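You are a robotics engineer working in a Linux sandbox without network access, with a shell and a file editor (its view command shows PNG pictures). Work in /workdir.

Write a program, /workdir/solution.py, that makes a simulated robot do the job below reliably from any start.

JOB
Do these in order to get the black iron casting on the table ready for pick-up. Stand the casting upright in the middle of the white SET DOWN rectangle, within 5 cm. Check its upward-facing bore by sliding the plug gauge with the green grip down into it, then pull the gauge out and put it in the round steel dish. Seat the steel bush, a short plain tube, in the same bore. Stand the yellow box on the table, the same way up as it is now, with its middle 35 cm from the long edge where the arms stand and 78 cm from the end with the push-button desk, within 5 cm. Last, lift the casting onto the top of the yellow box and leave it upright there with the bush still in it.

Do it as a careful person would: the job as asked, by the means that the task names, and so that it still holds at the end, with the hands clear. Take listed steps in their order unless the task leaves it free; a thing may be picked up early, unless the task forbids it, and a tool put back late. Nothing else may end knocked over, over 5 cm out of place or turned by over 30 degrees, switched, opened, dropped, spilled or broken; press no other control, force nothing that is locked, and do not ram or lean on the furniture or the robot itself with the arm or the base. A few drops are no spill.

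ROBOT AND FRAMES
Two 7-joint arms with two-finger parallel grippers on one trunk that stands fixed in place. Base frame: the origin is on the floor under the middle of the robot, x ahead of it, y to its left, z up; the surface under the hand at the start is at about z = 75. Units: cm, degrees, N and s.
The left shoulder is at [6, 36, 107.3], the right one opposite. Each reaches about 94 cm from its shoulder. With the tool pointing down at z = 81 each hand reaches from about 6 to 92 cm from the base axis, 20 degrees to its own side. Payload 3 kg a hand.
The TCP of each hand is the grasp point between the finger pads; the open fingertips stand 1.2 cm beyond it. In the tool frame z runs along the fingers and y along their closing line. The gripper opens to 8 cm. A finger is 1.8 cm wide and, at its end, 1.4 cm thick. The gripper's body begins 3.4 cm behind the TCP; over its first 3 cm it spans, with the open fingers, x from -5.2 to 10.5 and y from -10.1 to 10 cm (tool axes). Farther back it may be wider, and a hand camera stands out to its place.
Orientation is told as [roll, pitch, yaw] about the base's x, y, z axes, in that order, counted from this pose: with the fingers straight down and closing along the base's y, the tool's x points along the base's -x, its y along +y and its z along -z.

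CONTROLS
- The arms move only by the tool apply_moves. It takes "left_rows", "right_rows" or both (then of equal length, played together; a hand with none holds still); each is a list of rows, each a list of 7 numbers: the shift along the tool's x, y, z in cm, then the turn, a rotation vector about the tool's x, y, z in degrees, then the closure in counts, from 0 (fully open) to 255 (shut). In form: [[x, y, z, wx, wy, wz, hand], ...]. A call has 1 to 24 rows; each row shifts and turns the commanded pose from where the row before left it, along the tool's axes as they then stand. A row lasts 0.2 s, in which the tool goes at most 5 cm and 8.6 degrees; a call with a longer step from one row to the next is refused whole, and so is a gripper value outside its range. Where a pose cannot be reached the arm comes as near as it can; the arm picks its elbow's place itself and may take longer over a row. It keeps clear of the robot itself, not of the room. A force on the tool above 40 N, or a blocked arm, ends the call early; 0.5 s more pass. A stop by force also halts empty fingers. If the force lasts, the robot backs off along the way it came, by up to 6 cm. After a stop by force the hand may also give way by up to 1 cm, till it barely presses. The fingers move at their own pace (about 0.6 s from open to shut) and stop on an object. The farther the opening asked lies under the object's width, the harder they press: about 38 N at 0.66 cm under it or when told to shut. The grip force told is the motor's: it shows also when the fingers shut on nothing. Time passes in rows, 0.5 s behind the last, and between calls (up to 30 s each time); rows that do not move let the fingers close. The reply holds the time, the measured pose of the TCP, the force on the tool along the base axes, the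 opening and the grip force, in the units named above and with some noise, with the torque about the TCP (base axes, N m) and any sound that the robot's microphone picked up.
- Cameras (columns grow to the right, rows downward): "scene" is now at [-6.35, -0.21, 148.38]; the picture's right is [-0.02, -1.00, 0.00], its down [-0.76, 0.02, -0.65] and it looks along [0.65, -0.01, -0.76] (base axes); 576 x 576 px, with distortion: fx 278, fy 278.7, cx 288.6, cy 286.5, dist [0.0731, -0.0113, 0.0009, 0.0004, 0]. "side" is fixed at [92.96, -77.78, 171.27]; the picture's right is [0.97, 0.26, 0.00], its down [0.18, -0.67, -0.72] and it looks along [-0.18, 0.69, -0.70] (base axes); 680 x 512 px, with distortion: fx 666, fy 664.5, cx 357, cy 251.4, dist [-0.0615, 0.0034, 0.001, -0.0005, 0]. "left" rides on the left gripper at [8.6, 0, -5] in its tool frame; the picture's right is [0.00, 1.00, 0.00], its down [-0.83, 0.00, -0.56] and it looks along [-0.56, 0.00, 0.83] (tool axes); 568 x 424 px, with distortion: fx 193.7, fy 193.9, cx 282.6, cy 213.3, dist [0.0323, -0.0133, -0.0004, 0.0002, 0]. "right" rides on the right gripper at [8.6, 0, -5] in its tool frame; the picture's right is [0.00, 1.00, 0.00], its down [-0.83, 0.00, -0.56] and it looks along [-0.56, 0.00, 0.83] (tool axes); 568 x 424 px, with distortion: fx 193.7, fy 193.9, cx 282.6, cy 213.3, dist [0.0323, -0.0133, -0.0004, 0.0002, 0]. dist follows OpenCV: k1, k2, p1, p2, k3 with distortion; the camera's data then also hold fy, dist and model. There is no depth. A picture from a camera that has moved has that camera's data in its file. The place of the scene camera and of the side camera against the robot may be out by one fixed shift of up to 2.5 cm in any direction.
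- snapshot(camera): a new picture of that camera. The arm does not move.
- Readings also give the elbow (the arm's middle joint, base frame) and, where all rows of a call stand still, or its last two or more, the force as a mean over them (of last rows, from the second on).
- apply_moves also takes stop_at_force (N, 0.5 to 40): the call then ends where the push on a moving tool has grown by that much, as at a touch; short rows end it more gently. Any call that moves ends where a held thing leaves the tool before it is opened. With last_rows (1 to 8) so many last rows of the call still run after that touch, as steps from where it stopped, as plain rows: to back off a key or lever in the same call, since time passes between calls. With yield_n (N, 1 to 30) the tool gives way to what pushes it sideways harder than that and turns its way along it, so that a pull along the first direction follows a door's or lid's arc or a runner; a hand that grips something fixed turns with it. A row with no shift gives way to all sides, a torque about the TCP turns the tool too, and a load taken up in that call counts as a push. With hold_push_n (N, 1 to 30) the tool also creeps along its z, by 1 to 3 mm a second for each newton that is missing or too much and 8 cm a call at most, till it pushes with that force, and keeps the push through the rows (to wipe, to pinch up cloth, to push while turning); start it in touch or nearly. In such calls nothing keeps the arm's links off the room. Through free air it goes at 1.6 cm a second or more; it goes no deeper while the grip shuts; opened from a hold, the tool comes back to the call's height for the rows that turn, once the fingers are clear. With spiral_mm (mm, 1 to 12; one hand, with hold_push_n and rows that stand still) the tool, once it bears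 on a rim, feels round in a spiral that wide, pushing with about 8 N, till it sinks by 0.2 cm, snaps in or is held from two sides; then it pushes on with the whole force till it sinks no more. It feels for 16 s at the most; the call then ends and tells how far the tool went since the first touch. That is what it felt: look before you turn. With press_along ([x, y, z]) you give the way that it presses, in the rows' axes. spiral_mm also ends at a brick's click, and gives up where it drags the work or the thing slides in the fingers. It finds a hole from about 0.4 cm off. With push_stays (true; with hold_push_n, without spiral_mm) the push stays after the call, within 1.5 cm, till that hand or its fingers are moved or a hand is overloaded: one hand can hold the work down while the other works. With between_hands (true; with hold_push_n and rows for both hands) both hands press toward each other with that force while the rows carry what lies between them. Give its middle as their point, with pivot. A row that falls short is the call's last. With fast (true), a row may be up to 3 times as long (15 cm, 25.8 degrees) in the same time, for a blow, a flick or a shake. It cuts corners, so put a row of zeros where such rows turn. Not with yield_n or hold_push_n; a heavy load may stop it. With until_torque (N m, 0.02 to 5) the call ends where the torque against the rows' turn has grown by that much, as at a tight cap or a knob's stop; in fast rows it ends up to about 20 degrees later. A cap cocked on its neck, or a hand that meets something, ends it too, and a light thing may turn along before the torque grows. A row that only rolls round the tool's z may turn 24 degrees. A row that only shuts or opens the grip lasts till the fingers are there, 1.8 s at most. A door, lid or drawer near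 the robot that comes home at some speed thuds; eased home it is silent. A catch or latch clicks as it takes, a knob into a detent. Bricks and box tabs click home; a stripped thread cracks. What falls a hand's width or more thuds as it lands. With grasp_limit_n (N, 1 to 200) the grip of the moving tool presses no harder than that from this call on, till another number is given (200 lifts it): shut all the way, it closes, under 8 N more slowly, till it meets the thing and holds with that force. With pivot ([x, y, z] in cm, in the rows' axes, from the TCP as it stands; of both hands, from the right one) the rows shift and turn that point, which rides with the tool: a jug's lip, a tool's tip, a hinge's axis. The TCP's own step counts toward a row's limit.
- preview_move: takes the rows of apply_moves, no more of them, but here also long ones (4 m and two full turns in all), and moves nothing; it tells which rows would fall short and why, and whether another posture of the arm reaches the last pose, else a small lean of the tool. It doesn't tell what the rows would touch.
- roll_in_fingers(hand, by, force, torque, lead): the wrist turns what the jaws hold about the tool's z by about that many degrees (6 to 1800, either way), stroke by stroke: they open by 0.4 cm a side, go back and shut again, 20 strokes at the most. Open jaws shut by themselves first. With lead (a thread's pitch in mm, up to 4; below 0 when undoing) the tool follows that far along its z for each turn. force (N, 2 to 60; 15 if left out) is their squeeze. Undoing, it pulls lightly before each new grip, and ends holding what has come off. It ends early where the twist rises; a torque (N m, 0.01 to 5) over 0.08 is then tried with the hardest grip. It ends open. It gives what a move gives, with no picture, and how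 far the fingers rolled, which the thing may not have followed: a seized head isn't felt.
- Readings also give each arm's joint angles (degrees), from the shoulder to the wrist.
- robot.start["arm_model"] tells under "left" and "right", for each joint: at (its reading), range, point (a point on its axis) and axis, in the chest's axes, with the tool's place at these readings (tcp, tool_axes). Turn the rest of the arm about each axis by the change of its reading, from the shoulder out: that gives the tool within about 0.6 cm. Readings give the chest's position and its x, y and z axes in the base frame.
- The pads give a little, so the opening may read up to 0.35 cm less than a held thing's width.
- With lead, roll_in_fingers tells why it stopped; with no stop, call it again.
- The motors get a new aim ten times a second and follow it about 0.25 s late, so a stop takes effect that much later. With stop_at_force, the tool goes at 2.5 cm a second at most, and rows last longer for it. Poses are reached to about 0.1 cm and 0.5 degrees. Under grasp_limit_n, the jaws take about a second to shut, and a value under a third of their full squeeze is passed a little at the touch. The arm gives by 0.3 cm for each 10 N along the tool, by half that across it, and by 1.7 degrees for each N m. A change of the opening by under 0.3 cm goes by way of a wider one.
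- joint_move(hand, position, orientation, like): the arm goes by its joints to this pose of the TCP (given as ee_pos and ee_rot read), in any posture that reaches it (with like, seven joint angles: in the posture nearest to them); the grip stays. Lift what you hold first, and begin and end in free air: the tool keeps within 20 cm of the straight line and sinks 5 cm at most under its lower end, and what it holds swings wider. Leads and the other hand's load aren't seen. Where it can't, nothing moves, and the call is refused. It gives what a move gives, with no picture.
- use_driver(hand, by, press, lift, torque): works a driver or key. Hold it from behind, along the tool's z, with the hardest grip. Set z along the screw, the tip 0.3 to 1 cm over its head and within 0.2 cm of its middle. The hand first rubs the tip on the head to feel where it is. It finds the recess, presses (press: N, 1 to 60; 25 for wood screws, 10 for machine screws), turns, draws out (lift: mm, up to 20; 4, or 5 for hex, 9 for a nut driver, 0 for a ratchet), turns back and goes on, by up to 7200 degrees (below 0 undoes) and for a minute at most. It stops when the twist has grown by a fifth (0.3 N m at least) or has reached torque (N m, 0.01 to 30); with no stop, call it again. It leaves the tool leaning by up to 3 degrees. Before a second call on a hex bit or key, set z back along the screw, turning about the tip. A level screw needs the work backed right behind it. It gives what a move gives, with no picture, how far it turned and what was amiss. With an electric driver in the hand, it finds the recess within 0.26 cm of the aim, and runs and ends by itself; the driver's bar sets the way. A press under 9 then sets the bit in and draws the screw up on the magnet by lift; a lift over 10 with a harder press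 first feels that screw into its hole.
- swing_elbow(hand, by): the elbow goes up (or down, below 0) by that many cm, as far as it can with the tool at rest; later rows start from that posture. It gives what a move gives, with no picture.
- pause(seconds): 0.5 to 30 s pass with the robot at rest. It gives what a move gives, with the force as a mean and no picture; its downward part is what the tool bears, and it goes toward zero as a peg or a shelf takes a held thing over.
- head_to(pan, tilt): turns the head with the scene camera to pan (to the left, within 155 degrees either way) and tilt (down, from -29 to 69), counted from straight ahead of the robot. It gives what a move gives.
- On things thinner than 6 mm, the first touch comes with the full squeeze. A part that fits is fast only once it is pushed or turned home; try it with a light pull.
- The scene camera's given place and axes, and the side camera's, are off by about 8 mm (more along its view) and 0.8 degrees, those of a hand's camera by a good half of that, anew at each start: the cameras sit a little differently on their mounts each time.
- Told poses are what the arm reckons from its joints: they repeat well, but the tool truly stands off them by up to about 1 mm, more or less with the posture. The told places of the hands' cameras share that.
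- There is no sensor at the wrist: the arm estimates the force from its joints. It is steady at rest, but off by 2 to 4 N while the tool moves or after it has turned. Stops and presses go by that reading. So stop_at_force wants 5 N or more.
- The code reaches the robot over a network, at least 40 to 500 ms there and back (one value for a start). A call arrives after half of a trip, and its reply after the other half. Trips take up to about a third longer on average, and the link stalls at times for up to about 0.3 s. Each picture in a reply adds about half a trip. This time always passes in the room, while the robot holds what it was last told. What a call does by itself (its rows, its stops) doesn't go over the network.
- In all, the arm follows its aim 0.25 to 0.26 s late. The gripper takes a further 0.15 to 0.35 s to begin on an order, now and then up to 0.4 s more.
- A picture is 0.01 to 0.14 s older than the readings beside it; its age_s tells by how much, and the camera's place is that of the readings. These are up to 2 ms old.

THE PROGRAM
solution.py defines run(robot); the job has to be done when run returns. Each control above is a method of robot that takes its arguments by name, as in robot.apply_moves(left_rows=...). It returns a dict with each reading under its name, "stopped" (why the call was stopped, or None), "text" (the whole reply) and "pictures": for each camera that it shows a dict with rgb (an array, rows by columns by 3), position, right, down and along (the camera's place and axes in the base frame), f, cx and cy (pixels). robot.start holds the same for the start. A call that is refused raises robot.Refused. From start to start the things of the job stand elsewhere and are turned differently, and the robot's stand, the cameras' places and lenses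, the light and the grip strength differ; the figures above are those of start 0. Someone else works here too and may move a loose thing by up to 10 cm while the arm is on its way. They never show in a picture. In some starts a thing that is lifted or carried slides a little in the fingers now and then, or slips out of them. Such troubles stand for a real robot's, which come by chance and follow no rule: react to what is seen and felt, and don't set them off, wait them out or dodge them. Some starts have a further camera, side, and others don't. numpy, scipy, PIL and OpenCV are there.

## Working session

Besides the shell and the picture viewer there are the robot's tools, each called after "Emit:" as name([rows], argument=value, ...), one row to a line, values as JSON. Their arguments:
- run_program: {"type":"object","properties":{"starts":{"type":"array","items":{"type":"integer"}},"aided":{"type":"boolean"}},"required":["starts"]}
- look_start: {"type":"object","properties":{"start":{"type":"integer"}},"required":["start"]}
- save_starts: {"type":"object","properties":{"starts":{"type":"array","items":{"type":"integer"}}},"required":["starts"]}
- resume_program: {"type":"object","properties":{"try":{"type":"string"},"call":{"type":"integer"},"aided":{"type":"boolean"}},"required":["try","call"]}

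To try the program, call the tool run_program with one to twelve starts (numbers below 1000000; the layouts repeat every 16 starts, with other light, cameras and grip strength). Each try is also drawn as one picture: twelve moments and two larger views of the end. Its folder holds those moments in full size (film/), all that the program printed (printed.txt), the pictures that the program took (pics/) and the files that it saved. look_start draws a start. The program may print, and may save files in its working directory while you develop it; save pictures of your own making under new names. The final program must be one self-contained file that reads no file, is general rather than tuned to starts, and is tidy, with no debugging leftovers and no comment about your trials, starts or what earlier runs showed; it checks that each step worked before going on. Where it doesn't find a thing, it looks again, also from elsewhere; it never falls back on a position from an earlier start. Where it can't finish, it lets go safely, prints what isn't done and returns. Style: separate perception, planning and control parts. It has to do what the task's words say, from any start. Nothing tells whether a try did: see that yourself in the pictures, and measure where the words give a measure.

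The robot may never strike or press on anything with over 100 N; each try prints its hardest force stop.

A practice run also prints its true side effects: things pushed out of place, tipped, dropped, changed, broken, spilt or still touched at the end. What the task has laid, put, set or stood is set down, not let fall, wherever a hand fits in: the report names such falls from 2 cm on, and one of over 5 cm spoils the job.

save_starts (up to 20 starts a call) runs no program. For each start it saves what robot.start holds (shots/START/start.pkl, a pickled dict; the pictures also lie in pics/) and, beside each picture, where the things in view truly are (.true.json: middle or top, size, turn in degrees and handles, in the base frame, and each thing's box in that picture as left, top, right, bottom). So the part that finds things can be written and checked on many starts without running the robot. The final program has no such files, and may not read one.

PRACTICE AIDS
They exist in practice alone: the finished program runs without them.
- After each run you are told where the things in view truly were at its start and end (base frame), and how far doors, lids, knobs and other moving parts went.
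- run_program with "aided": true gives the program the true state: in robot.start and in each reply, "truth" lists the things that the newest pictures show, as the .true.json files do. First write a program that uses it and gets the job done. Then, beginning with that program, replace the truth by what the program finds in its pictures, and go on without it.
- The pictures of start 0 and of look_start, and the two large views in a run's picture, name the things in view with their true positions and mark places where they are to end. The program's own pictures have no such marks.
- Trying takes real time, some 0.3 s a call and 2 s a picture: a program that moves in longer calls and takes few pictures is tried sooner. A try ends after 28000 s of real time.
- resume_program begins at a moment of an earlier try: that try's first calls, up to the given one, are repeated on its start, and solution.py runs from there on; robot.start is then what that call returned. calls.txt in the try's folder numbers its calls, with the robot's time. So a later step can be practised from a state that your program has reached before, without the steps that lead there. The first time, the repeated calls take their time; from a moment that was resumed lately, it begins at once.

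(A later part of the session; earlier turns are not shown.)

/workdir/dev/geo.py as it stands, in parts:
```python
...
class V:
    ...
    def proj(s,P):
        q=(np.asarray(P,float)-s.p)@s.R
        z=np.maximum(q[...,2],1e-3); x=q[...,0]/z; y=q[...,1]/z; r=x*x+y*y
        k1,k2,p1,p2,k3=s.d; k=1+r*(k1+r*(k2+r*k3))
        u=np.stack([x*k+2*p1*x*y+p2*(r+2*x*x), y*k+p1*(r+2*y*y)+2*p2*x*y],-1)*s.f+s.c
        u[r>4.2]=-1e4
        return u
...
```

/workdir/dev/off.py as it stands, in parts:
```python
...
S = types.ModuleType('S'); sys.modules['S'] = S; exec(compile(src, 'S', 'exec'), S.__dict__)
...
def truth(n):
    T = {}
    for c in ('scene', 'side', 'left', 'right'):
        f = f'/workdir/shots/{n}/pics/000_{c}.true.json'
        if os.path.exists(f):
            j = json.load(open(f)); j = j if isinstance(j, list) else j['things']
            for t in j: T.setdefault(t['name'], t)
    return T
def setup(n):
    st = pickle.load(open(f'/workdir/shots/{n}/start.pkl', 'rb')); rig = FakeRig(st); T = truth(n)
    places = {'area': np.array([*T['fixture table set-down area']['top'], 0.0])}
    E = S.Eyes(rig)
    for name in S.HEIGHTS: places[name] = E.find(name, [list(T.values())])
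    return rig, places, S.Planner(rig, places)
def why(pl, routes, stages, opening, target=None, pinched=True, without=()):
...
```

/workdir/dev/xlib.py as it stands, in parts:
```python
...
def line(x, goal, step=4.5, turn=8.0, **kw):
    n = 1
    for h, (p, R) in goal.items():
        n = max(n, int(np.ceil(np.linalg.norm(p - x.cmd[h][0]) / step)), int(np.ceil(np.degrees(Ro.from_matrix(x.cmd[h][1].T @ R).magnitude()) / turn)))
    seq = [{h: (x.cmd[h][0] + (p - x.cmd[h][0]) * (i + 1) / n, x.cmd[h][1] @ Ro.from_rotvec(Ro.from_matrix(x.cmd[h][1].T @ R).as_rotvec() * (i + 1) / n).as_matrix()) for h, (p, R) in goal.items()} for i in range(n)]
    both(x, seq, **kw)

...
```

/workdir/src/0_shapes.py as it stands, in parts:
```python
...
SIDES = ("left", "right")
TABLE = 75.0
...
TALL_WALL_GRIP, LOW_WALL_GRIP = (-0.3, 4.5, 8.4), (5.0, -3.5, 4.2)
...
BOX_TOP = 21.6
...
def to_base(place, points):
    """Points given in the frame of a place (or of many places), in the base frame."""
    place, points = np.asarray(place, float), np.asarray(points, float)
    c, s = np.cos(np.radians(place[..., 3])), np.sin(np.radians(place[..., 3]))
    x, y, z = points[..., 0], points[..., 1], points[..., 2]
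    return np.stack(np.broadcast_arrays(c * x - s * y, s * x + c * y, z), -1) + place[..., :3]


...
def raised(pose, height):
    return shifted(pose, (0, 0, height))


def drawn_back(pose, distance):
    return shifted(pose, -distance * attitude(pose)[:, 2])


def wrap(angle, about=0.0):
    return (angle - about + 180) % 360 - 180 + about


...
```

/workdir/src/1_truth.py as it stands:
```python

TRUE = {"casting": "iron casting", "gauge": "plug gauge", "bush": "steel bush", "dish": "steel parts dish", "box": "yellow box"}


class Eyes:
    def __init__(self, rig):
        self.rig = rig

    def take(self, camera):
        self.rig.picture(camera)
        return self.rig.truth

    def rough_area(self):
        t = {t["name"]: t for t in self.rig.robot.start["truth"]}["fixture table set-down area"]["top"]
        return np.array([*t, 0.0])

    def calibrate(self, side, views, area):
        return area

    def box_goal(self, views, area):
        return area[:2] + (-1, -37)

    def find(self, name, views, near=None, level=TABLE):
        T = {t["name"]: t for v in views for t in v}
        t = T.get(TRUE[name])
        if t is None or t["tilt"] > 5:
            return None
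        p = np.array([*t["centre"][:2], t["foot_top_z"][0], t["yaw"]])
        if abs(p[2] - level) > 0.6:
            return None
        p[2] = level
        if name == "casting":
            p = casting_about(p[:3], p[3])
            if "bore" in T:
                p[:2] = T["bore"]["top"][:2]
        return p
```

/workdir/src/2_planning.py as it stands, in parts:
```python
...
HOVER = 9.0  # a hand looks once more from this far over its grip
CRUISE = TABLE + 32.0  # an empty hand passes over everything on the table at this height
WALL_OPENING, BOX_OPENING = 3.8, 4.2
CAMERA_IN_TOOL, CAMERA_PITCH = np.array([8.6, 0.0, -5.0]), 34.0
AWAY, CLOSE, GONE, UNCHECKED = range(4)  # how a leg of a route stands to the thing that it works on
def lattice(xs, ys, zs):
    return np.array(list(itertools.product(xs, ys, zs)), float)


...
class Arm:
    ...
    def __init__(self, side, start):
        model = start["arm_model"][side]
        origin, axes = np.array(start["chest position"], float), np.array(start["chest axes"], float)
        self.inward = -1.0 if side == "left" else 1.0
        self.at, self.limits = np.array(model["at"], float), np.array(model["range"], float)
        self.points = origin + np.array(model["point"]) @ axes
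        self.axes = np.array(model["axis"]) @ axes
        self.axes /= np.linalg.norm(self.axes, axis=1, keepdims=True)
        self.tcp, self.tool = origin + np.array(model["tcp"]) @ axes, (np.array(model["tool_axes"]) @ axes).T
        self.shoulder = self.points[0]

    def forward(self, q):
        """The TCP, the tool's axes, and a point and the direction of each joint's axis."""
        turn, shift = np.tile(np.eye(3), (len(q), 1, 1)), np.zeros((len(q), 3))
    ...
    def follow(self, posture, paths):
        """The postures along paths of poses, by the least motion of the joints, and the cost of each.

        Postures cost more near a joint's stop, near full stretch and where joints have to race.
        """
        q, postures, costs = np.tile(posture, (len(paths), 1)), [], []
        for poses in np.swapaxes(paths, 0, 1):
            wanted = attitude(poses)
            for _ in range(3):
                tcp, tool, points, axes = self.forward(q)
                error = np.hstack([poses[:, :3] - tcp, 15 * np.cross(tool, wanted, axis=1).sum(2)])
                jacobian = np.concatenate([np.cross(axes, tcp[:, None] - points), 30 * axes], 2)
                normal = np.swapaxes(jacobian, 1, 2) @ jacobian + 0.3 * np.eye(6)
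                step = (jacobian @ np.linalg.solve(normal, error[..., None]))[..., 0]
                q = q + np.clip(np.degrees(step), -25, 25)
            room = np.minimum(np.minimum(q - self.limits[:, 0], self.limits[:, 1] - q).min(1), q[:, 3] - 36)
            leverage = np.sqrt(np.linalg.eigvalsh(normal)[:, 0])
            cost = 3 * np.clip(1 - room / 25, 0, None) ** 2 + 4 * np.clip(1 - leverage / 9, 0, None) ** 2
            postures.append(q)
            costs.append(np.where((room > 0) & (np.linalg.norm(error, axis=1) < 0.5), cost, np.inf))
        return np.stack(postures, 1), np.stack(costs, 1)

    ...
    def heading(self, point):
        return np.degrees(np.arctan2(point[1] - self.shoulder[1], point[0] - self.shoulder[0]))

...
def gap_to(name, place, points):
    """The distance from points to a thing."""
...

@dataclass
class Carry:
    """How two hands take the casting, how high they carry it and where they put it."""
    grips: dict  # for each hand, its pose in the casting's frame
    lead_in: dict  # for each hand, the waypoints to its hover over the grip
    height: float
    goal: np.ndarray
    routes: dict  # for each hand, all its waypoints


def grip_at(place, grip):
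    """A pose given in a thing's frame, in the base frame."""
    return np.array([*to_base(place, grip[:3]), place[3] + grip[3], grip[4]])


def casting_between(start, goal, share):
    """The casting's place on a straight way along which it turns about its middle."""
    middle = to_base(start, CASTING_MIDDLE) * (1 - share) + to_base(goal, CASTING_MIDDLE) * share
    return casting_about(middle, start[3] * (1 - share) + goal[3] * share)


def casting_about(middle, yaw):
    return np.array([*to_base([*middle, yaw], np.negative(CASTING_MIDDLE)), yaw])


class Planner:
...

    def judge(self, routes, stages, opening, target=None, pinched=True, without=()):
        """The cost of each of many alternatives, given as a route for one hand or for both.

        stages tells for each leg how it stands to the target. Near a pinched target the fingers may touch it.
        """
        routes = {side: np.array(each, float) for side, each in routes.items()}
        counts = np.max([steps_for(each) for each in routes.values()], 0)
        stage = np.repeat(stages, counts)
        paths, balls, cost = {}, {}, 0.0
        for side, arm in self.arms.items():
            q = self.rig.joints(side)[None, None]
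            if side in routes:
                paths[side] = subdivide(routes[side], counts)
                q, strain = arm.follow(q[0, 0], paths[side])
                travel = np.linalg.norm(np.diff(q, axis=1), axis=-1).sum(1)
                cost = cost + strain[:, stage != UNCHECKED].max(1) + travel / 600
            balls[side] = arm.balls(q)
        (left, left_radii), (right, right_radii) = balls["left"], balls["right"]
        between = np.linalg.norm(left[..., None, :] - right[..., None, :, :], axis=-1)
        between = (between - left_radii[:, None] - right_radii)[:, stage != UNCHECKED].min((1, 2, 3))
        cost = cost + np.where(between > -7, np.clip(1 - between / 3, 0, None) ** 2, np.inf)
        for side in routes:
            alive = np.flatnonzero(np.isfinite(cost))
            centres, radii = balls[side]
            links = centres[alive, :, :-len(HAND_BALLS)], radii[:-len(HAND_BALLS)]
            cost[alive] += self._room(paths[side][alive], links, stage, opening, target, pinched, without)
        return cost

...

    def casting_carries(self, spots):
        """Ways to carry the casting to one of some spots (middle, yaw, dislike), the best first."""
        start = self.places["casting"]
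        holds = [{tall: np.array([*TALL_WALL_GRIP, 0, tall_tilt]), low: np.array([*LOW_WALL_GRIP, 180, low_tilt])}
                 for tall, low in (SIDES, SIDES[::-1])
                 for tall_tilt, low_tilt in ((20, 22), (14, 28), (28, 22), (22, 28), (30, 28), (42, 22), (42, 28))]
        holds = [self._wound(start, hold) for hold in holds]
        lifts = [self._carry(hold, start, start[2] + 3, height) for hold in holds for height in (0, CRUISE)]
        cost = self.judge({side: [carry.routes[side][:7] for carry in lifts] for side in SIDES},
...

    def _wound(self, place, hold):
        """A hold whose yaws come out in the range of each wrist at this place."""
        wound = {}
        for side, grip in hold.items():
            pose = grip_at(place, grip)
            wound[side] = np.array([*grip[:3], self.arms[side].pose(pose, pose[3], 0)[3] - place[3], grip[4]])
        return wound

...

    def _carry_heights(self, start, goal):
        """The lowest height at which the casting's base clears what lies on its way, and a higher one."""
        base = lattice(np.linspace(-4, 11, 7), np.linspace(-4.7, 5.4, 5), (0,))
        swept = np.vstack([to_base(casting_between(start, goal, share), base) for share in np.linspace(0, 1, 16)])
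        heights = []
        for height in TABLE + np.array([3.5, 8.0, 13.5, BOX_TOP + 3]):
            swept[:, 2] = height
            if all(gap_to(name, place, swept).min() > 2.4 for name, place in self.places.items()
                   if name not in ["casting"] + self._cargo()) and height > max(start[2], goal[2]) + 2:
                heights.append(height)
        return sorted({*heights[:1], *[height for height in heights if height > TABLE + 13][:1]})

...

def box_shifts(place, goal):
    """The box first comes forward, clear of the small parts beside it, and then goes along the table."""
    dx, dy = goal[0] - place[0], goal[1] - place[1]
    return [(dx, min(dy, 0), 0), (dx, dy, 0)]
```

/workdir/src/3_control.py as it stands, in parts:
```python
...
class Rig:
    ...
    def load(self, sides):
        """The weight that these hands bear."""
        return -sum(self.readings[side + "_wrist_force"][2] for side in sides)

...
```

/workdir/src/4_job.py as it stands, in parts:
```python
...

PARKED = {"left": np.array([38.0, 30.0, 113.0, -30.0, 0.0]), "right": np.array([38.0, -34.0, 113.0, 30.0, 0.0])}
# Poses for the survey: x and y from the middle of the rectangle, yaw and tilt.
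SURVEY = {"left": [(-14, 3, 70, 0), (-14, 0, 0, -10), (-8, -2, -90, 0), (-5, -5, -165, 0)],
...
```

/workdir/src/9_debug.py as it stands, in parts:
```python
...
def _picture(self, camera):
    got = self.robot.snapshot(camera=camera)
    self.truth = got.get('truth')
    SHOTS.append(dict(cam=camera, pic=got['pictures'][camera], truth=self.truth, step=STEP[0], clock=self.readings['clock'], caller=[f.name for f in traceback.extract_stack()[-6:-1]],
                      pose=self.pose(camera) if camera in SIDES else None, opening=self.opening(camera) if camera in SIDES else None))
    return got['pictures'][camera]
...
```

```bash
cd /workdir; python - <<'EOF'
p='src/2_planning.py'; s=open(p).read()

# kinematics: soft costs, parked postures
s=s.replace('''            costs.append(np.where((room > 0) & (np.linalg.norm(error, axis=1) < 0.5), cost, np.inf))
''','''            costs.append(np.where((room > -8) & (np.linalg.norm(error, axis=1) < 1), cost, np.inf))
''')
s=s.replace('''        self.shoulder = self.points[0]
''','''        self.shoulder = self.points[0]
        bent = np.array([(10 - swing, -30, swing, 136, 0, 73, -35) for swing in SWINGS], float)
        self.rest = self.follow(bent, np.tile(PARKED[side], (len(SWINGS), 4, 1)))[0][:, -1]
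''')
s=s.replace('''        q, postures, costs = np.tile(posture, (len(paths), 1)), [], []''','''        q, postures, costs = np.broadcast_to(posture, (len(paths), 7)), [], []''')
s=s.replace('''WALL_OPENING, BOX_OPENING = 3.8, 4.2
''','''PARKED = {"left": np.array([44.0, 28.0, 113.0, -45.0, 0.0]), "right": np.array([44.0, -32.0, 113.0, 45.0, 0.0])}
SWINGS = (0, -35, 35)  # the postures of a parked arm: elbow up, out and in
WALL_OPENING, BOX_OPENING = 3.8, 4.2
''')
s=s.replace('''    def judge(self, routes, stages, opening, target=None, pinched=True, without=()):''','''    def judge(self, routes, stages, opening, target=None, pinched=True, without=(), postures=None):''')
s=s.replace('''                q, strain = arm.follow(q[0, 0], paths[side])''','''                q, strain = arm.follow(postures[side] if postures else q[0, 0], paths[side])''')

old=s[s.index('@dataclass\nclass Carry'):s.index('def grip_at')]
s=s.replace(old,'''@dataclass
class Carry:
    """How two hands take the casting, how high they carry it and where they put it."""
    grips: dict  # for each hand, its pose in the casting's frame
    postures: dict  # for each arm, the posture in which it sets out
    height: float
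    goal: np.ndarray
    routes: dict  # for each hand: five waypoints up to its hover, its grip, six stations and the way out


''')
old=s[s.index('    def casting_carries'):s.index('    def _wound')]
s=s.replace(old,'''    def casting_carries(self, spots, without=()):
        """Ways to carry the casting to one of some spots (middle, yaw, dislike), with their costs, the best first."""
        start, without = self.places["casting"], [*without, *self.cargo()]
        holds = [{tall: np.array([*TALL_WALL_GRIP, 0, tall_tilt]), low: np.array([*LOW_WALL_GRIP, 180, low_tilt])}
                 for tall, low in (SIDES, SIDES[::-1]) for tall_tilt, low_tilt in WALL_TILTS]
        lifts = [self._carry(self._wound(start, hold), dict(zip(SIDES, postures)), start, start[2] + 3)
                 for hold in holds for postures in itertools.product(*(self.arms[side].rest for side in SIDES))]
        lifts = [lift for _, lift in self._ranked(lifts, 6, np.zeros(len(lifts)), without)[:45]]
        carries, dislikes = [], []
        for (middle, yaw, dislike), lift in itertools.product(spots, lifts):
            left = grip_at(start, lift.grips["left"])[3]
            turn = wrap(left + yaw - start[3], self.arms["left"].heading(middle) - 60) - left
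            right = grip_at(start, lift.grips["right"])[3] + turn - self.arms["right"].heading(middle)
            if abs(left + turn - self.arms["left"].heading(middle) + 90) < 90 and abs(right - 90) < 100:
                goal = casting_about(middle, start[3] + turn)
                for height in self._carry_heights(start, goal, without):
                    carries.append(self._carry(lift.grips, lift.postures, goal, height))
                    dislikes.append(dislike + (height - TABLE) / 15 + sum(g[4] for g in lift.grips.values()) / 60)
        return self._ranked(carries, 12, dislikes, without)

    def _ranked(self, carries, legs, dislikes, without):
        stages, costs = ([UNCHECKED, AWAY, AWAY, AWAY, CLOSE] + [GONE] * 7)[:legs], []
        for first in range(0, len(carries), 64):
            batch = carries[first:first + 64]
            costs.extend(self.judge({side: [carry.routes[side][:legs + 1] for carry in batch] for side in SIDES},
                                    stages, WALL_OPENING, "casting", without=without,
                                    postures={side: [carry.postures[side] for carry in batch] for side in SIDES}))
        costs = np.add(costs, dislikes)
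        return [(costs[i], carries[i]) for i in np.argsort(costs) if np.isfinite(costs[i])]

''')
s=s.replace('_cargo','cargo')
old=s[s.index('    def _carry_heights'):s.index('def box_shifts')]
s=s.replace(old,'''    def _carry_heights(self, start, goal, without):
        """The lowest height at which the casting's base clears what lies on its way, and a higher one."""
        swept, heights = casting_sweep(start, goal), []
        for height in TABLE + np.array([3.5, 8.0, 13.5, BOX_TOP + 3]):
            swept[:, 2] = height
            if all(gap_to(name, place, swept).min() > 2.4 for name, place in self.places.items()
                   if name not in ["casting", *without]) and height > max(start[2], goal[2]) + 2:
                heights.append(height)
        return sorted({*heights[:1], *[height for height in heights if height > TABLE + 13][:1]})

    def _carry(self, hold, postures, goal, height):
        start, routes = self.places["casting"], {}
        stations = [casting_between(start, goal, share) for share in np.linspace(0, 1, 5)]
        stations = [raised(station, height - station[2]) for station in stations] + [goal]
        for side, grip in hold.items():
            hover = raised(grip_at(start, grip), HOVER)
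            near = drawn_back(hover, 8)
            over = raised(near, max(0, CRUISE - 4 - near[2]))
            routes[side] = ([PARKED[side], PARKED[side], over, near, hover]
                            + [grip_at(place, grip) for place in [start] + stations]
                            + [raised(grip_at(goal, grip), HOVER)])
        return Carry(hold, postures, height, goal, routes)


def casting_sweep(start, goal):
    base = lattice(np.linspace(-4, 11, 7), np.linspace(-4.7, 5.4, 5), (0,))
    return np.vstack([to_base(casting_between(start, goal, share), base) for share in np.linspace(0, 1, 16)])


''')
s=s.replace('''CAMERA_IN_TOOL,''','''WALL_TILTS = ((20, 22), (14, 28), (28, 22), (26, 28), (42, 22), (42, 28))  # of the hands at the tall and the low wall
CAMERA_IN_TOOL,''',1)
open(p,'w').write(s)
p='src/4_job.py'; s=open(p).read()
s=s.replace(s[s.index('PARKED = '):s.index('# Poses for the survey')],'')
open(p,'w').write(s)
EOF
cat > dev/o3.py <<'EOF'
from off import *
def park(rig):
    for h in S.SIDES: rig.q[h] = rig.arms[h].rest[0]; rig.p[h] = S.PARKED[h]
def spots_for(pl):
    middle = pl.places['area'][:3]; toward = pl.arms["right"].shoulder - middle; toward = np.array([*toward[:2], 0]) / np.hypot(*toward[:2])
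    return [(middle + off * toward, yaw + flip, off / 2 + abs(yaw - 90) / 100) for off in (0, 2.5) for yaw in (60, 90, 120) for flip in (0, 180)]
def tell(pl, c):
    for h in S.SIDES: pl.rig.q[h] = c.postures[h]
    return ({h: (v[0], v[4], int(c.postures[h][2])) for h, v in c.grips.items()}, c.height, round(c.goal[3]), why(pl, c.routes, [3, 0, 0, 0, 1] + [2] * 7, S.WALL_OPENING, 'casting'))
if __name__ == '__main__':
  for n in range(16):
    rig, places, pl = setup(n); park(rig); line = []; t = time.time(); w = ''
    for wo in ((), ('gauge', 'bush'), ('box',), ('box', 'gauge', 'bush')):
        c = pl.casting_carries(spots_for(pl), wo); line.append(f'{wo}: {len(c)} {c[0][0] if c else np.inf:.1f}')
        if not wo and c: w = tell(pl, c[0][1])
    print(n, places['casting'][[0, 1, 3]], ' | '.join(line), f'{time.time() - t:.1f}s'); print('      ', str(w).replace('np.float64', ''))
EOF
cd dev; python o3.py
```

```text
0 [ 41.4  -4.7 -53. ] (): 142 4.7 | ('gauge', 'bush'): 224 3.3 | ('box',): 142 4.7 | ('box', 'gauge', 'bush'): 224 3.3 11.2s
       ({'left': ((-0.3), (14.0), 1), 'right': ((5.0), (28.0), 21)}, (88.5), -90, 'left strain 0.3 leg4 q[26, 17, 16, 138, -9, 12, -4] | right strain 0.0 leg0 q[-20, -34, 22, 140, 13, 72, -50] | right hand-casting 0.71 leg4 pt[ 2.5 -8.  -3.8] | between 0.03 leg8 balls 7,7')
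1 [  54.1  -20.4 -111. ] (): 66 14.3 | ('gauge', 'bush'): 66 14.3 | ('box',): 360 4.0 | ('box', 'gauge', 'bush'): 360 4.0 9.1s
       ({'left': ((-0.3), (14.0), 25), 'right': ((5.0), (28.0), 21)}, (78.5), -60, 'left strain 0.2 leg1 q[18, 49, 43, 64, -20, 70, -57] | left hand-box 0.49 leg4 pt[  2.7  10.3 -10. ] | right strain 0.4 leg4 q[3, 19, 13, 143, 87, 18, -139] | right hand-casting 0.71 leg4 pt[ 2.5 -8.  -3.8] | between -2.37 leg5 balls 7,7')
2 [ 55.1 -11.4 166. ] (): 91 3.8 | ('gauge', 'bush'): 75 3.8 | ('box',): 91 3.8 | ('box', 'gauge', 'bush'): 75 3.8 11.8s
       ({'right': ((-0.3), (20.0), 21), 'left': ((5.0), (22.0), -23)}, (88.5), 90, 'left strain 0.2 leg4 q[52, 36, -11, 120, -38, 7, 67] | left hand-casting 0.55 leg4 pt[-2.5 -8.  -3.8] | right strain 0.0 leg0 q[-20, -34, 22, 141, 13, 72, -50] | between 2.43 leg3 balls 12,7')
3 [ 50.3 -31.2  81. ] (): 0 inf | ('gauge', 'bush'): 0 inf | ('box',): 157 4.0 | ('box', 'gauge', 'bush'): 360 3.0 12.9s
       
4 [ 33.1 -25.6  27. ] (): 98 7.5 | ('gauge', 'bush'): 146 7.1 | ('box',): 98 7.5 | ('box', 'gauge', 'bush'): 146 7.1 10.8s
       ({'left': ((-0.3), (26.0), 25), 'right': ((5.0), (28.0), 21)}, (88.5), -90, 'left strain 1.8 leg8 q[-71, -6, 106, 141, 42, 15, -48] | right strain 0.1 leg1 q[13, -9, 6, 132, -3, 84, -187] | right hand-casting 0.71 leg4 pt[ 2.5 -8.  -3.8] | between -0.20 leg8 balls 7,7')
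5 [  46.5   10.7 -100. ] (): 0 inf | ('gauge', 'bush'): 540 2.8 | ('box',): 0 inf | ('box', 'gauge', 'bush'): 540 2.8 8.1s
       
6 [ 42.6  -2.7 -90. ] (): 84 4.8 | ('gauge', 'bush'): 372 3.8 | ('box',): 84 4.8 | ('box', 'gauge', 'bush'): 372 3.8 9.4s
       ({'left': ((-0.3), (42.0), 1), 'right': ((5.0), (28.0), -2)}, (88.5), -90, 'left strain 0.0 leg0 q[11, -31, 1, 140, 1, 71, -34] | right strain 0.5 leg3 q[54, -11, -18, 158, 52, 24, -101] | right hand-casting 0.71 leg4 pt[ 2.5 -8.  -3.8] | between 1.82 leg4 balls 7,7')
7 [ 47.9 -11.3 142. ] (): 59 4.5 | ('gauge', 'bush'): 74 4.5 | ('box',): 64 4.5 | ('box', 'gauge', 'bush'): 88 4.5 12.5s
       ({'right': ((-0.3), (28.0), 21), 'left': ((5.0), (22.0), -23)}, (88.5), 90, 'left strain 0.8 leg3 q[51, 11, -5, 139, -12, 9, 19] | left hand-casting 0.55 leg4 pt[-2.5 -8.  -3.8] | right strain 0.0 leg10 q[22, 33, 23, 118, 37, 16, -85] | between 2.04 leg8 balls 7,7')
8 [ 46.3 -19.1 -63. ] (): 75 4.5 | ('gauge', 'bush'): 258 2.9 | ('box',): 75 4.5 | ('box', 'gauge', 'bush'): 258 2.9 11.7s
       ({'left': ((-0.3), (26.0), 1), 'right': ((5.0), (28.0), 21)}, (88.5), -60, 'left strain 0.1 leg7 q[9, 15, 26, 125, 17, 19, -43] | right strain 0.0 leg10 q[27, 60, 13, 70, 22, 51, -101] | right hand-casting 0.71 leg4 pt[ 2.5 -8.  -3.8] | between 1.06 leg10 balls 7,7')
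9 [ 40.4  -3.5 178. ] (): 81 6.0 | ('gauge', 'bush'): 278 3.6 | ('box',): 68 6.0 | ('box', 'gauge', 'bush'): 259 3.5 11.0s
       ({'right': ((-0.3), (28.0), 21), 'left': ((5.0), (22.0), 25)}, (88.5), 120, 'left strain 1.7 leg8 q[-39, -4, 70, 153, 38, 9, -41] | left hand-casting 0.55 leg4 pt[-2.5 -8.  -3.8] | right strain 0.0 leg0 q[-20, -34, 22, 140, 13, 72, -50] | between 3.03 leg9 balls 7,7')
10 [ 43.1 -20.1  29. ] (): 0 inf | ('gauge', 'bush'): 0 inf | ('box',): 124 7.2 | ('box', 'gauge', 'bush'): 373 6.9 6.9s
       
11 [ 49.4  -1.5 -96. ] (): 360 3.6 | ('gauge', 'bush'): 432 3.2 | ('box',): 360 3.6 | ('box', 'gauge', 'bush'): 432 3.2 13.7s
       ({'left': ((-0.3), (42.0), 1), 'right': ((5.0), (28.0), -2)}, (78.5), -60, 'left strain 0.0 leg0 q[11, -30, 1, 140, 1, 71, -34] | right strain 0.2 leg5 q[46, 17, -7, 139, 83, 22, -123] | right hand-casting 0.71 leg4 pt[ 2.5 -8.  -3.8] | between 2.39 leg4 balls 7,7')
12 [ 43.1 -22.8  73. ] (): 108 5.8 | ('gauge', 'bush'): 189 5.2 | ('box',): 108 5.8 | ('box', 'gauge', 'bush'): 189 5.2 11.5s
       ({'right': ((-0.3), (28.0), 21), 'left': ((5.0), (22.0), 25)}, (88.5), 90, 'left strain 0.0 leg0 q[-18, -34, 25, 140, 15, 72, -46] | left hand-casting 0.55 leg4 pt[-2.5 -8.  -3.8] | right strain 2.1 leg2 q[5, -39, 7, 170, 44, 44, -94] | between 2.89 leg4 balls 7,7')
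13 [ 33.1  -2.1 -75. ] (): 196 6.3 | ('gauge', 'bush'): 378 5.4 | ('box',): 196 6.3 | ('box', 'gauge', 'bush'): 378 5.4 11.9s
       ({'left': ((-0.3), (42.0), 25), 'right': ((5.0), (28.0), 21)}, (88.5), -90, 'left strain 0.6 leg1 q[17, -33, 25, 160, 64, 33, -80] | right strain 1.2 leg2 q[21, -25, 17, 165, 54, 42, -111] | right hand-casting 0.71 leg4 pt[ 2.5 -8.  -3.8] | between 1.46 leg4 balls 8,7')
14 [39.9 -7.9 96. ] (): 368 4.5 | ('gauge', 'bush'): 411 4.4 | ('box',): 368 4.5 | ('box', 'gauge', 'bush'): 411 4.4 13.4s
       ({'right': ((-0.3), (42.0), 21), 'left': ((5.0), (22.0), 25)}, (78.5), 90, 'left strain 0.4 leg3 q[8, 16, 38, 141, 24, 11, -64] | left hand-casting 0.55 leg4 pt[-2.5 -8.  -3.8] | right strain 1.0 leg2 q[19, -26, 5, 163, 63, 48, -119] | between 2.39 leg10 balls 7,7')
15 [36.  -2.9 82. ] (): 279 6.2 | ('gauge', 'bush'): 360 5.3 | ('box',): 279 6.2 | ('box', 'gauge', 'bush'): 360 5.3 12.4s
       ({'right': ((-0.3), (14.0), -2), 'left': ((5.0), (28.0), 1)}, (88.5), 90, 'left strain 0.1 leg4 q[49, 22, -3, 137, 85, 23, -133] | left hand-casting 0.71 leg4 pt[ 2.5 -8.  -3.8] | right strain 1.8 leg4 q[42, 9, 16, 156, 46, 5, -69] | between 0.03 leg9 balls 7,11')
```

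```bash
cd /workdir/dev; cat geo.py | head -70; cat > m5.py <<'EOF'
from off import *
import cv2
from geo import V
ims = []
for n in (10, 6):
    st = pickle.load(open(f'/workdir/shots/{n}/start.pkl', 'rb')); a = truth(n)['fixture table set-down area']['top']
    cam = 'side' if 'side' in st['pictures'] else 'scene'; v = V(st['pictures'][cam])
    ys, xs = np.meshgrid(np.arange(10, -90, -1 / 7), np.arange(60, -40, -1 / 7))
    P = np.stack([xs + a[0], ys + a[1], 0 * xs + 75], -1); uv = v.proj(P.reshape(-1, 3)); uv = np.asarray(uv[0] if isinstance(uv, tuple) else uv)[:, :2].reshape(xs.shape + (2,)).astype(np.float32)
    im = cv2.remap(np.ascontiguousarray(st['pictures'][cam]['rgb'][..., ::-1]), uv[..., 0], uv[..., 1], cv2.INTER_CUBIC)
    for x in range(-40, 61, 10): cv2.line(im, (0, (60 - x) * 7), (700, (60 - x) * 7), (0, 255, 0), 1); cv2.putText(im, str(x), (2, (60 - x) * 7 - 2), 0, 0.4, (0, 255, 255))
    for y in range(-90, 11, 10): cv2.line(im, ((10 - y) * 7, 0), ((10 - y) * 7, 700), (0, 255, 0), 1); cv2.putText(im, str(y), ((10 - y) * 7 + 2, 12), 0, 0.4, (0, 255, 255))
    ims.append(im)
cv2.imwrite('/workdir/v/mos.png', np.hstack(ims))
EOF
python m5.py
```

```text
import numpy as np, cv2, pickle
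from scipy.spatial.transform import Rotation as Ro
from scipy.optimize import least_squares
from scipy.ndimage import map_coordinates
np.set_printoptions(precision=2, suppress=True, linewidth=200)
class V:
    def __init__(s, pic, mount=np.zeros(6)):
        s.rgb=pic['rgb']; s.g=cv2.cvtColor(s.rgb,cv2.COLOR_RGB2GRAY).astype(np.float32)
        R=np.array([pic['right'],pic['down'],pic['along']],float).T
        u,_,vt=np.linalg.svd(R); s.R0=u@vt; s.p0=np.array(pic['position'],float)
        s.f=np.array([pic['f'],pic['fy']]); s.c=np.array([pic['cx'],pic['cy']]); s.d=np.array(pic['dist'],float)
        s.set(mount)
    def set(s,m):
        s.R=s.R0@Ro.from_rotvec(np.radians(m[3:6])).as_matrix(); s.p=s.p0+s.R0@m[:3]
    def proj(s,P):
        q=(np.asarray(P,float)-s.p)@s.R
        z=np.maximum(q[...,2],1e-3); x=q[...,0]/z; y=q[...,1]/z; r=x*x+y*y
        k1,k2,p1,p2,k3=s.d; k=1+r*(k1+r*(k2+r*k3))
        u=np.stack([x*k+2*p1*x*y+p2*(r+2*x*x), y*k+p1*(r+2*y*y)+2*p2*x*y],-1)*s.f+s.c
        u[r>4.2]=-1e4
        return u
    def ray(s,u):
        K=np.array([[s.f[0],0,s.c[0]],[0,s.f[1],s.c[1]],[0,0,1]])
        u=np.asarray(u,float)
        n=cv2.undistortPointsIter(u.reshape(-1,1,2),K,s.d,None,None,(3,30,1e-6)).reshape(u.shape)
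        d=np.concatenate([n,np.ones(n.shape[:-1]+(1,))],-1)@s.R.T
        return d/np.linalg.norm(d,axis=-1,keepdims=True)
    def plane(s,u,z):
        d=s.ray(u); return s.p+d*((z-s.p[2])/d[...,2])[...,None]
    def warp(s,o,ex,ey,nx,ny,img=None):
        P=np.asarray(o)+np.arange(nx)[None,:,None]*np.asarray(ex)+np.arange(ny)[:,None,None]*np.asarray(ey)
        u=s.proj(P).astype(np.float32)
        return cv2.remap(s.rgb if img is None else img,u[...,0],u[...,1],cv2.INTER_CUBIC)
def gam(im,g=0.6): return (255*(np.clip(im,0,255)/255.)**g).astype(np.uint8)
def grid(im,s,x0,y0,dy=-1,col=(0,255,0)):
    im=np.ascontiguousarray(im); h,w=im.shape[:2]
    for k in range(int(w/s)+1):
        cv2.line(im,(int(s*k),0),(int(s*k),6),col,1); cv2.putText(im,str(k+x0),(int(s*k)-5,18),0,0.35,col,1)
        for j in range(int(h/s)+1):
            if s*j<h and s*k<w: im[int(s*j),int(s*k)]=col
    for k in range(int(h/s)+1): cv2.line(im,(0,int(s*k)),(6,int(s*k)),col,1); cv2.putText(im,str(y0+dy*k),(8,int(s*k)+4),0,0.35,col,1)
    return im
from scipy.ndimage import gaussian_filter1d
def sides(x,n=24):
    cx,cy,th,a,b=x[:5]; c,s=np.cos(np.radians(th)),np.sin(np.radians(th)); ex=np.array([c,s,0]); ey=np.array([-s,c,0]); o=np.array([cx,cy,75])
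    P=[];N=[];T=[]
    for sg in (-1,1):
        for t in np.linspace(-b+1.5,b-1.5,2*n): P.append(o+sg*a*ex+t*ey); N.append(ex); T.append(ey)
        for t in np.linspace(-a+1.5,a-1.5,n): P.append(o+sg*b*ey+t*ex); N.append(ey); T.append(ex)
    return np.array(P),np.array(N),np.array(T)
def ridge(v,P,N,w):
    t=np.arange(-w-1.2,w+1.21,0.05)
    u=v.proj(P[:,None]+t[None,:,None]*N[:,None]); g=map_coordinates(np.log(v.g+10),[u[...,1],u[...,0]],order=1,cval=np.nan)
    g=gaussian_filter1d(g,3,axis=1)
    k=18
    r=np.minimum(g[:,k:-k]-g[:,:-2*k],g[:,k:-k]-g[:,2*k:]); r=np.nan_to_num(r,nan=-9)
    i=r.argmax(1); sc=r.max(1)
    out=[];idx=[]
    for j in np.where(sc>0.25)[0]:
        c=i[j]+k; seg=np.exp(g[j,c-k:c+k+1]); base=np.linspace(seg[0],seg[-1],len(seg)); wv=np.maximum(seg-base-0.3*(seg-base).max(),0)
        tc=(wv*t[c-k:c+k+1]).sum()/wv.sum(); out.append(P[j]+tc*N[j]); idx.append(j)
    return np.array(idx,int), v.proj(np.array(out).reshape(-1,3))
def calib(vs,c,verbose=True):
    x=np.array([c[0],c[1],0,10.4,20.5,0,0,0,0,0,0.])
    for w in [1.5,0.8,0.4]:
        obs=[]
        P,N,T=sides(x)
        for v in vs:
            v.set(x[5:]); obs.append(ridge(v,P,N,w))
        def res(x,per=False):
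```

View /workdir/v/mos.png

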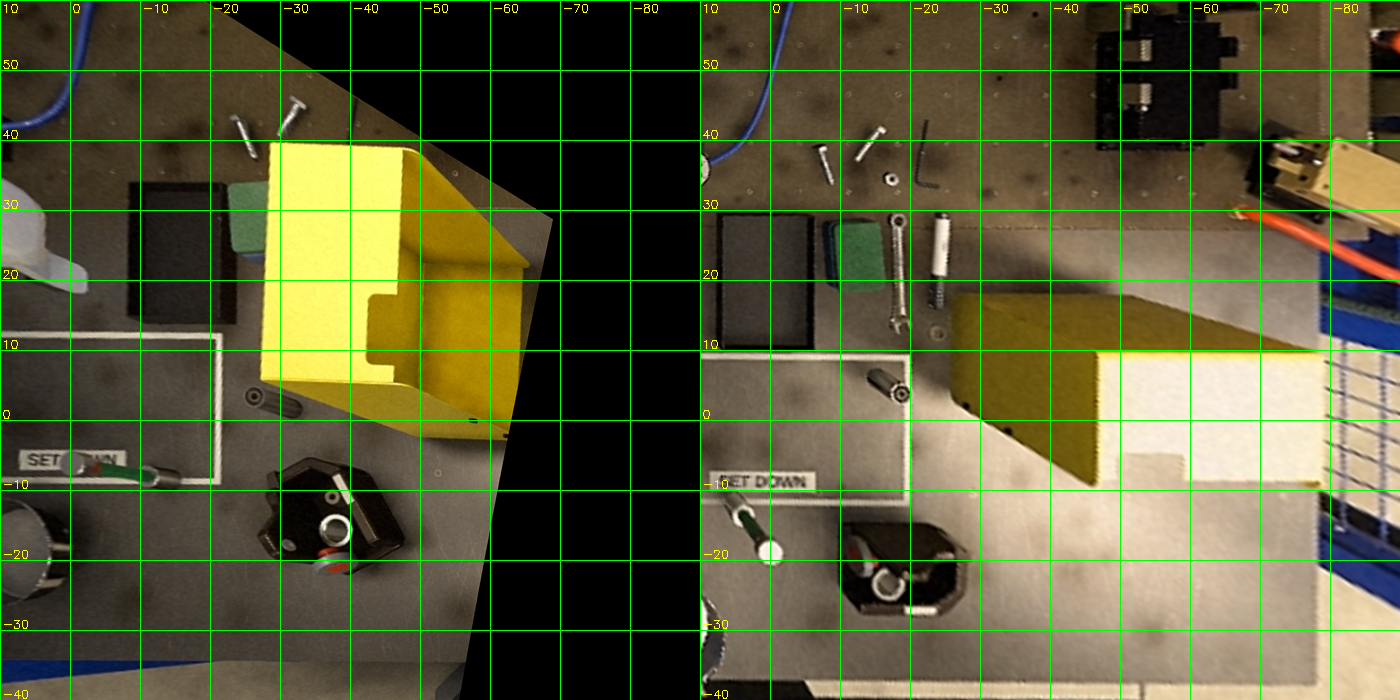

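```bash
cd /workdir/dev; cat > m6.py <<'EOF'
from off import *
import cv2
from geo import V
ims = []; k = 4
for n in range(16):
    st = pickle.load(open(f'/workdir/shots/{n}/start.pkl', 'rb')); a = truth(n)['fixture table set-down area']['top']
    v = V(st['pictures']['scene'])
    ys, xs = np.meshgrid(np.arange(45, -85, -1 / k), np.arange(55, -38, -1 / k))
    P = np.stack([xs + a[0], ys + a[1], 0 * xs + 75], -1); uv = v.proj(P).astype(np.float32)
    im = cv2.remap(np.ascontiguousarray(st['pictures']['scene']['rgb'][..., ::-1]), uv[..., 0], uv[..., 1], cv2.INTER_CUBIC)
    for x in range(-20, 55, 20): cv2.line(im, (0, (55 - x) * k), (8, (55 - x) * k), (0, 255, 0), 1); cv2.putText(im, str(x), (8, (55 - x) * k + 3), 0, 0.35, (0, 255, 255))
    for y in range(-80, 45, 20):
        cv2.putText(im, str(y), ((45 - y) * k - 6, 12), 0, 0.35, (0, 255, 255))
        for x in range(-20, 55, 20): cv2.circle(im, ((45 - y) * k, (55 - x) * k), 1, (0, 255, 0), -1)
    cv2.putText(im, f'#{n}', (470, 360), 0, 0.6, (255, 0, 255), 2); ims.append(im)
cv2.imwrite('/workdir/v/mos.png', np.vstack([np.hstack(ims[i:i + 4]) for i in range(0, 16, 4)]))
EOF
python m6.py
```

```text
(no output)
```

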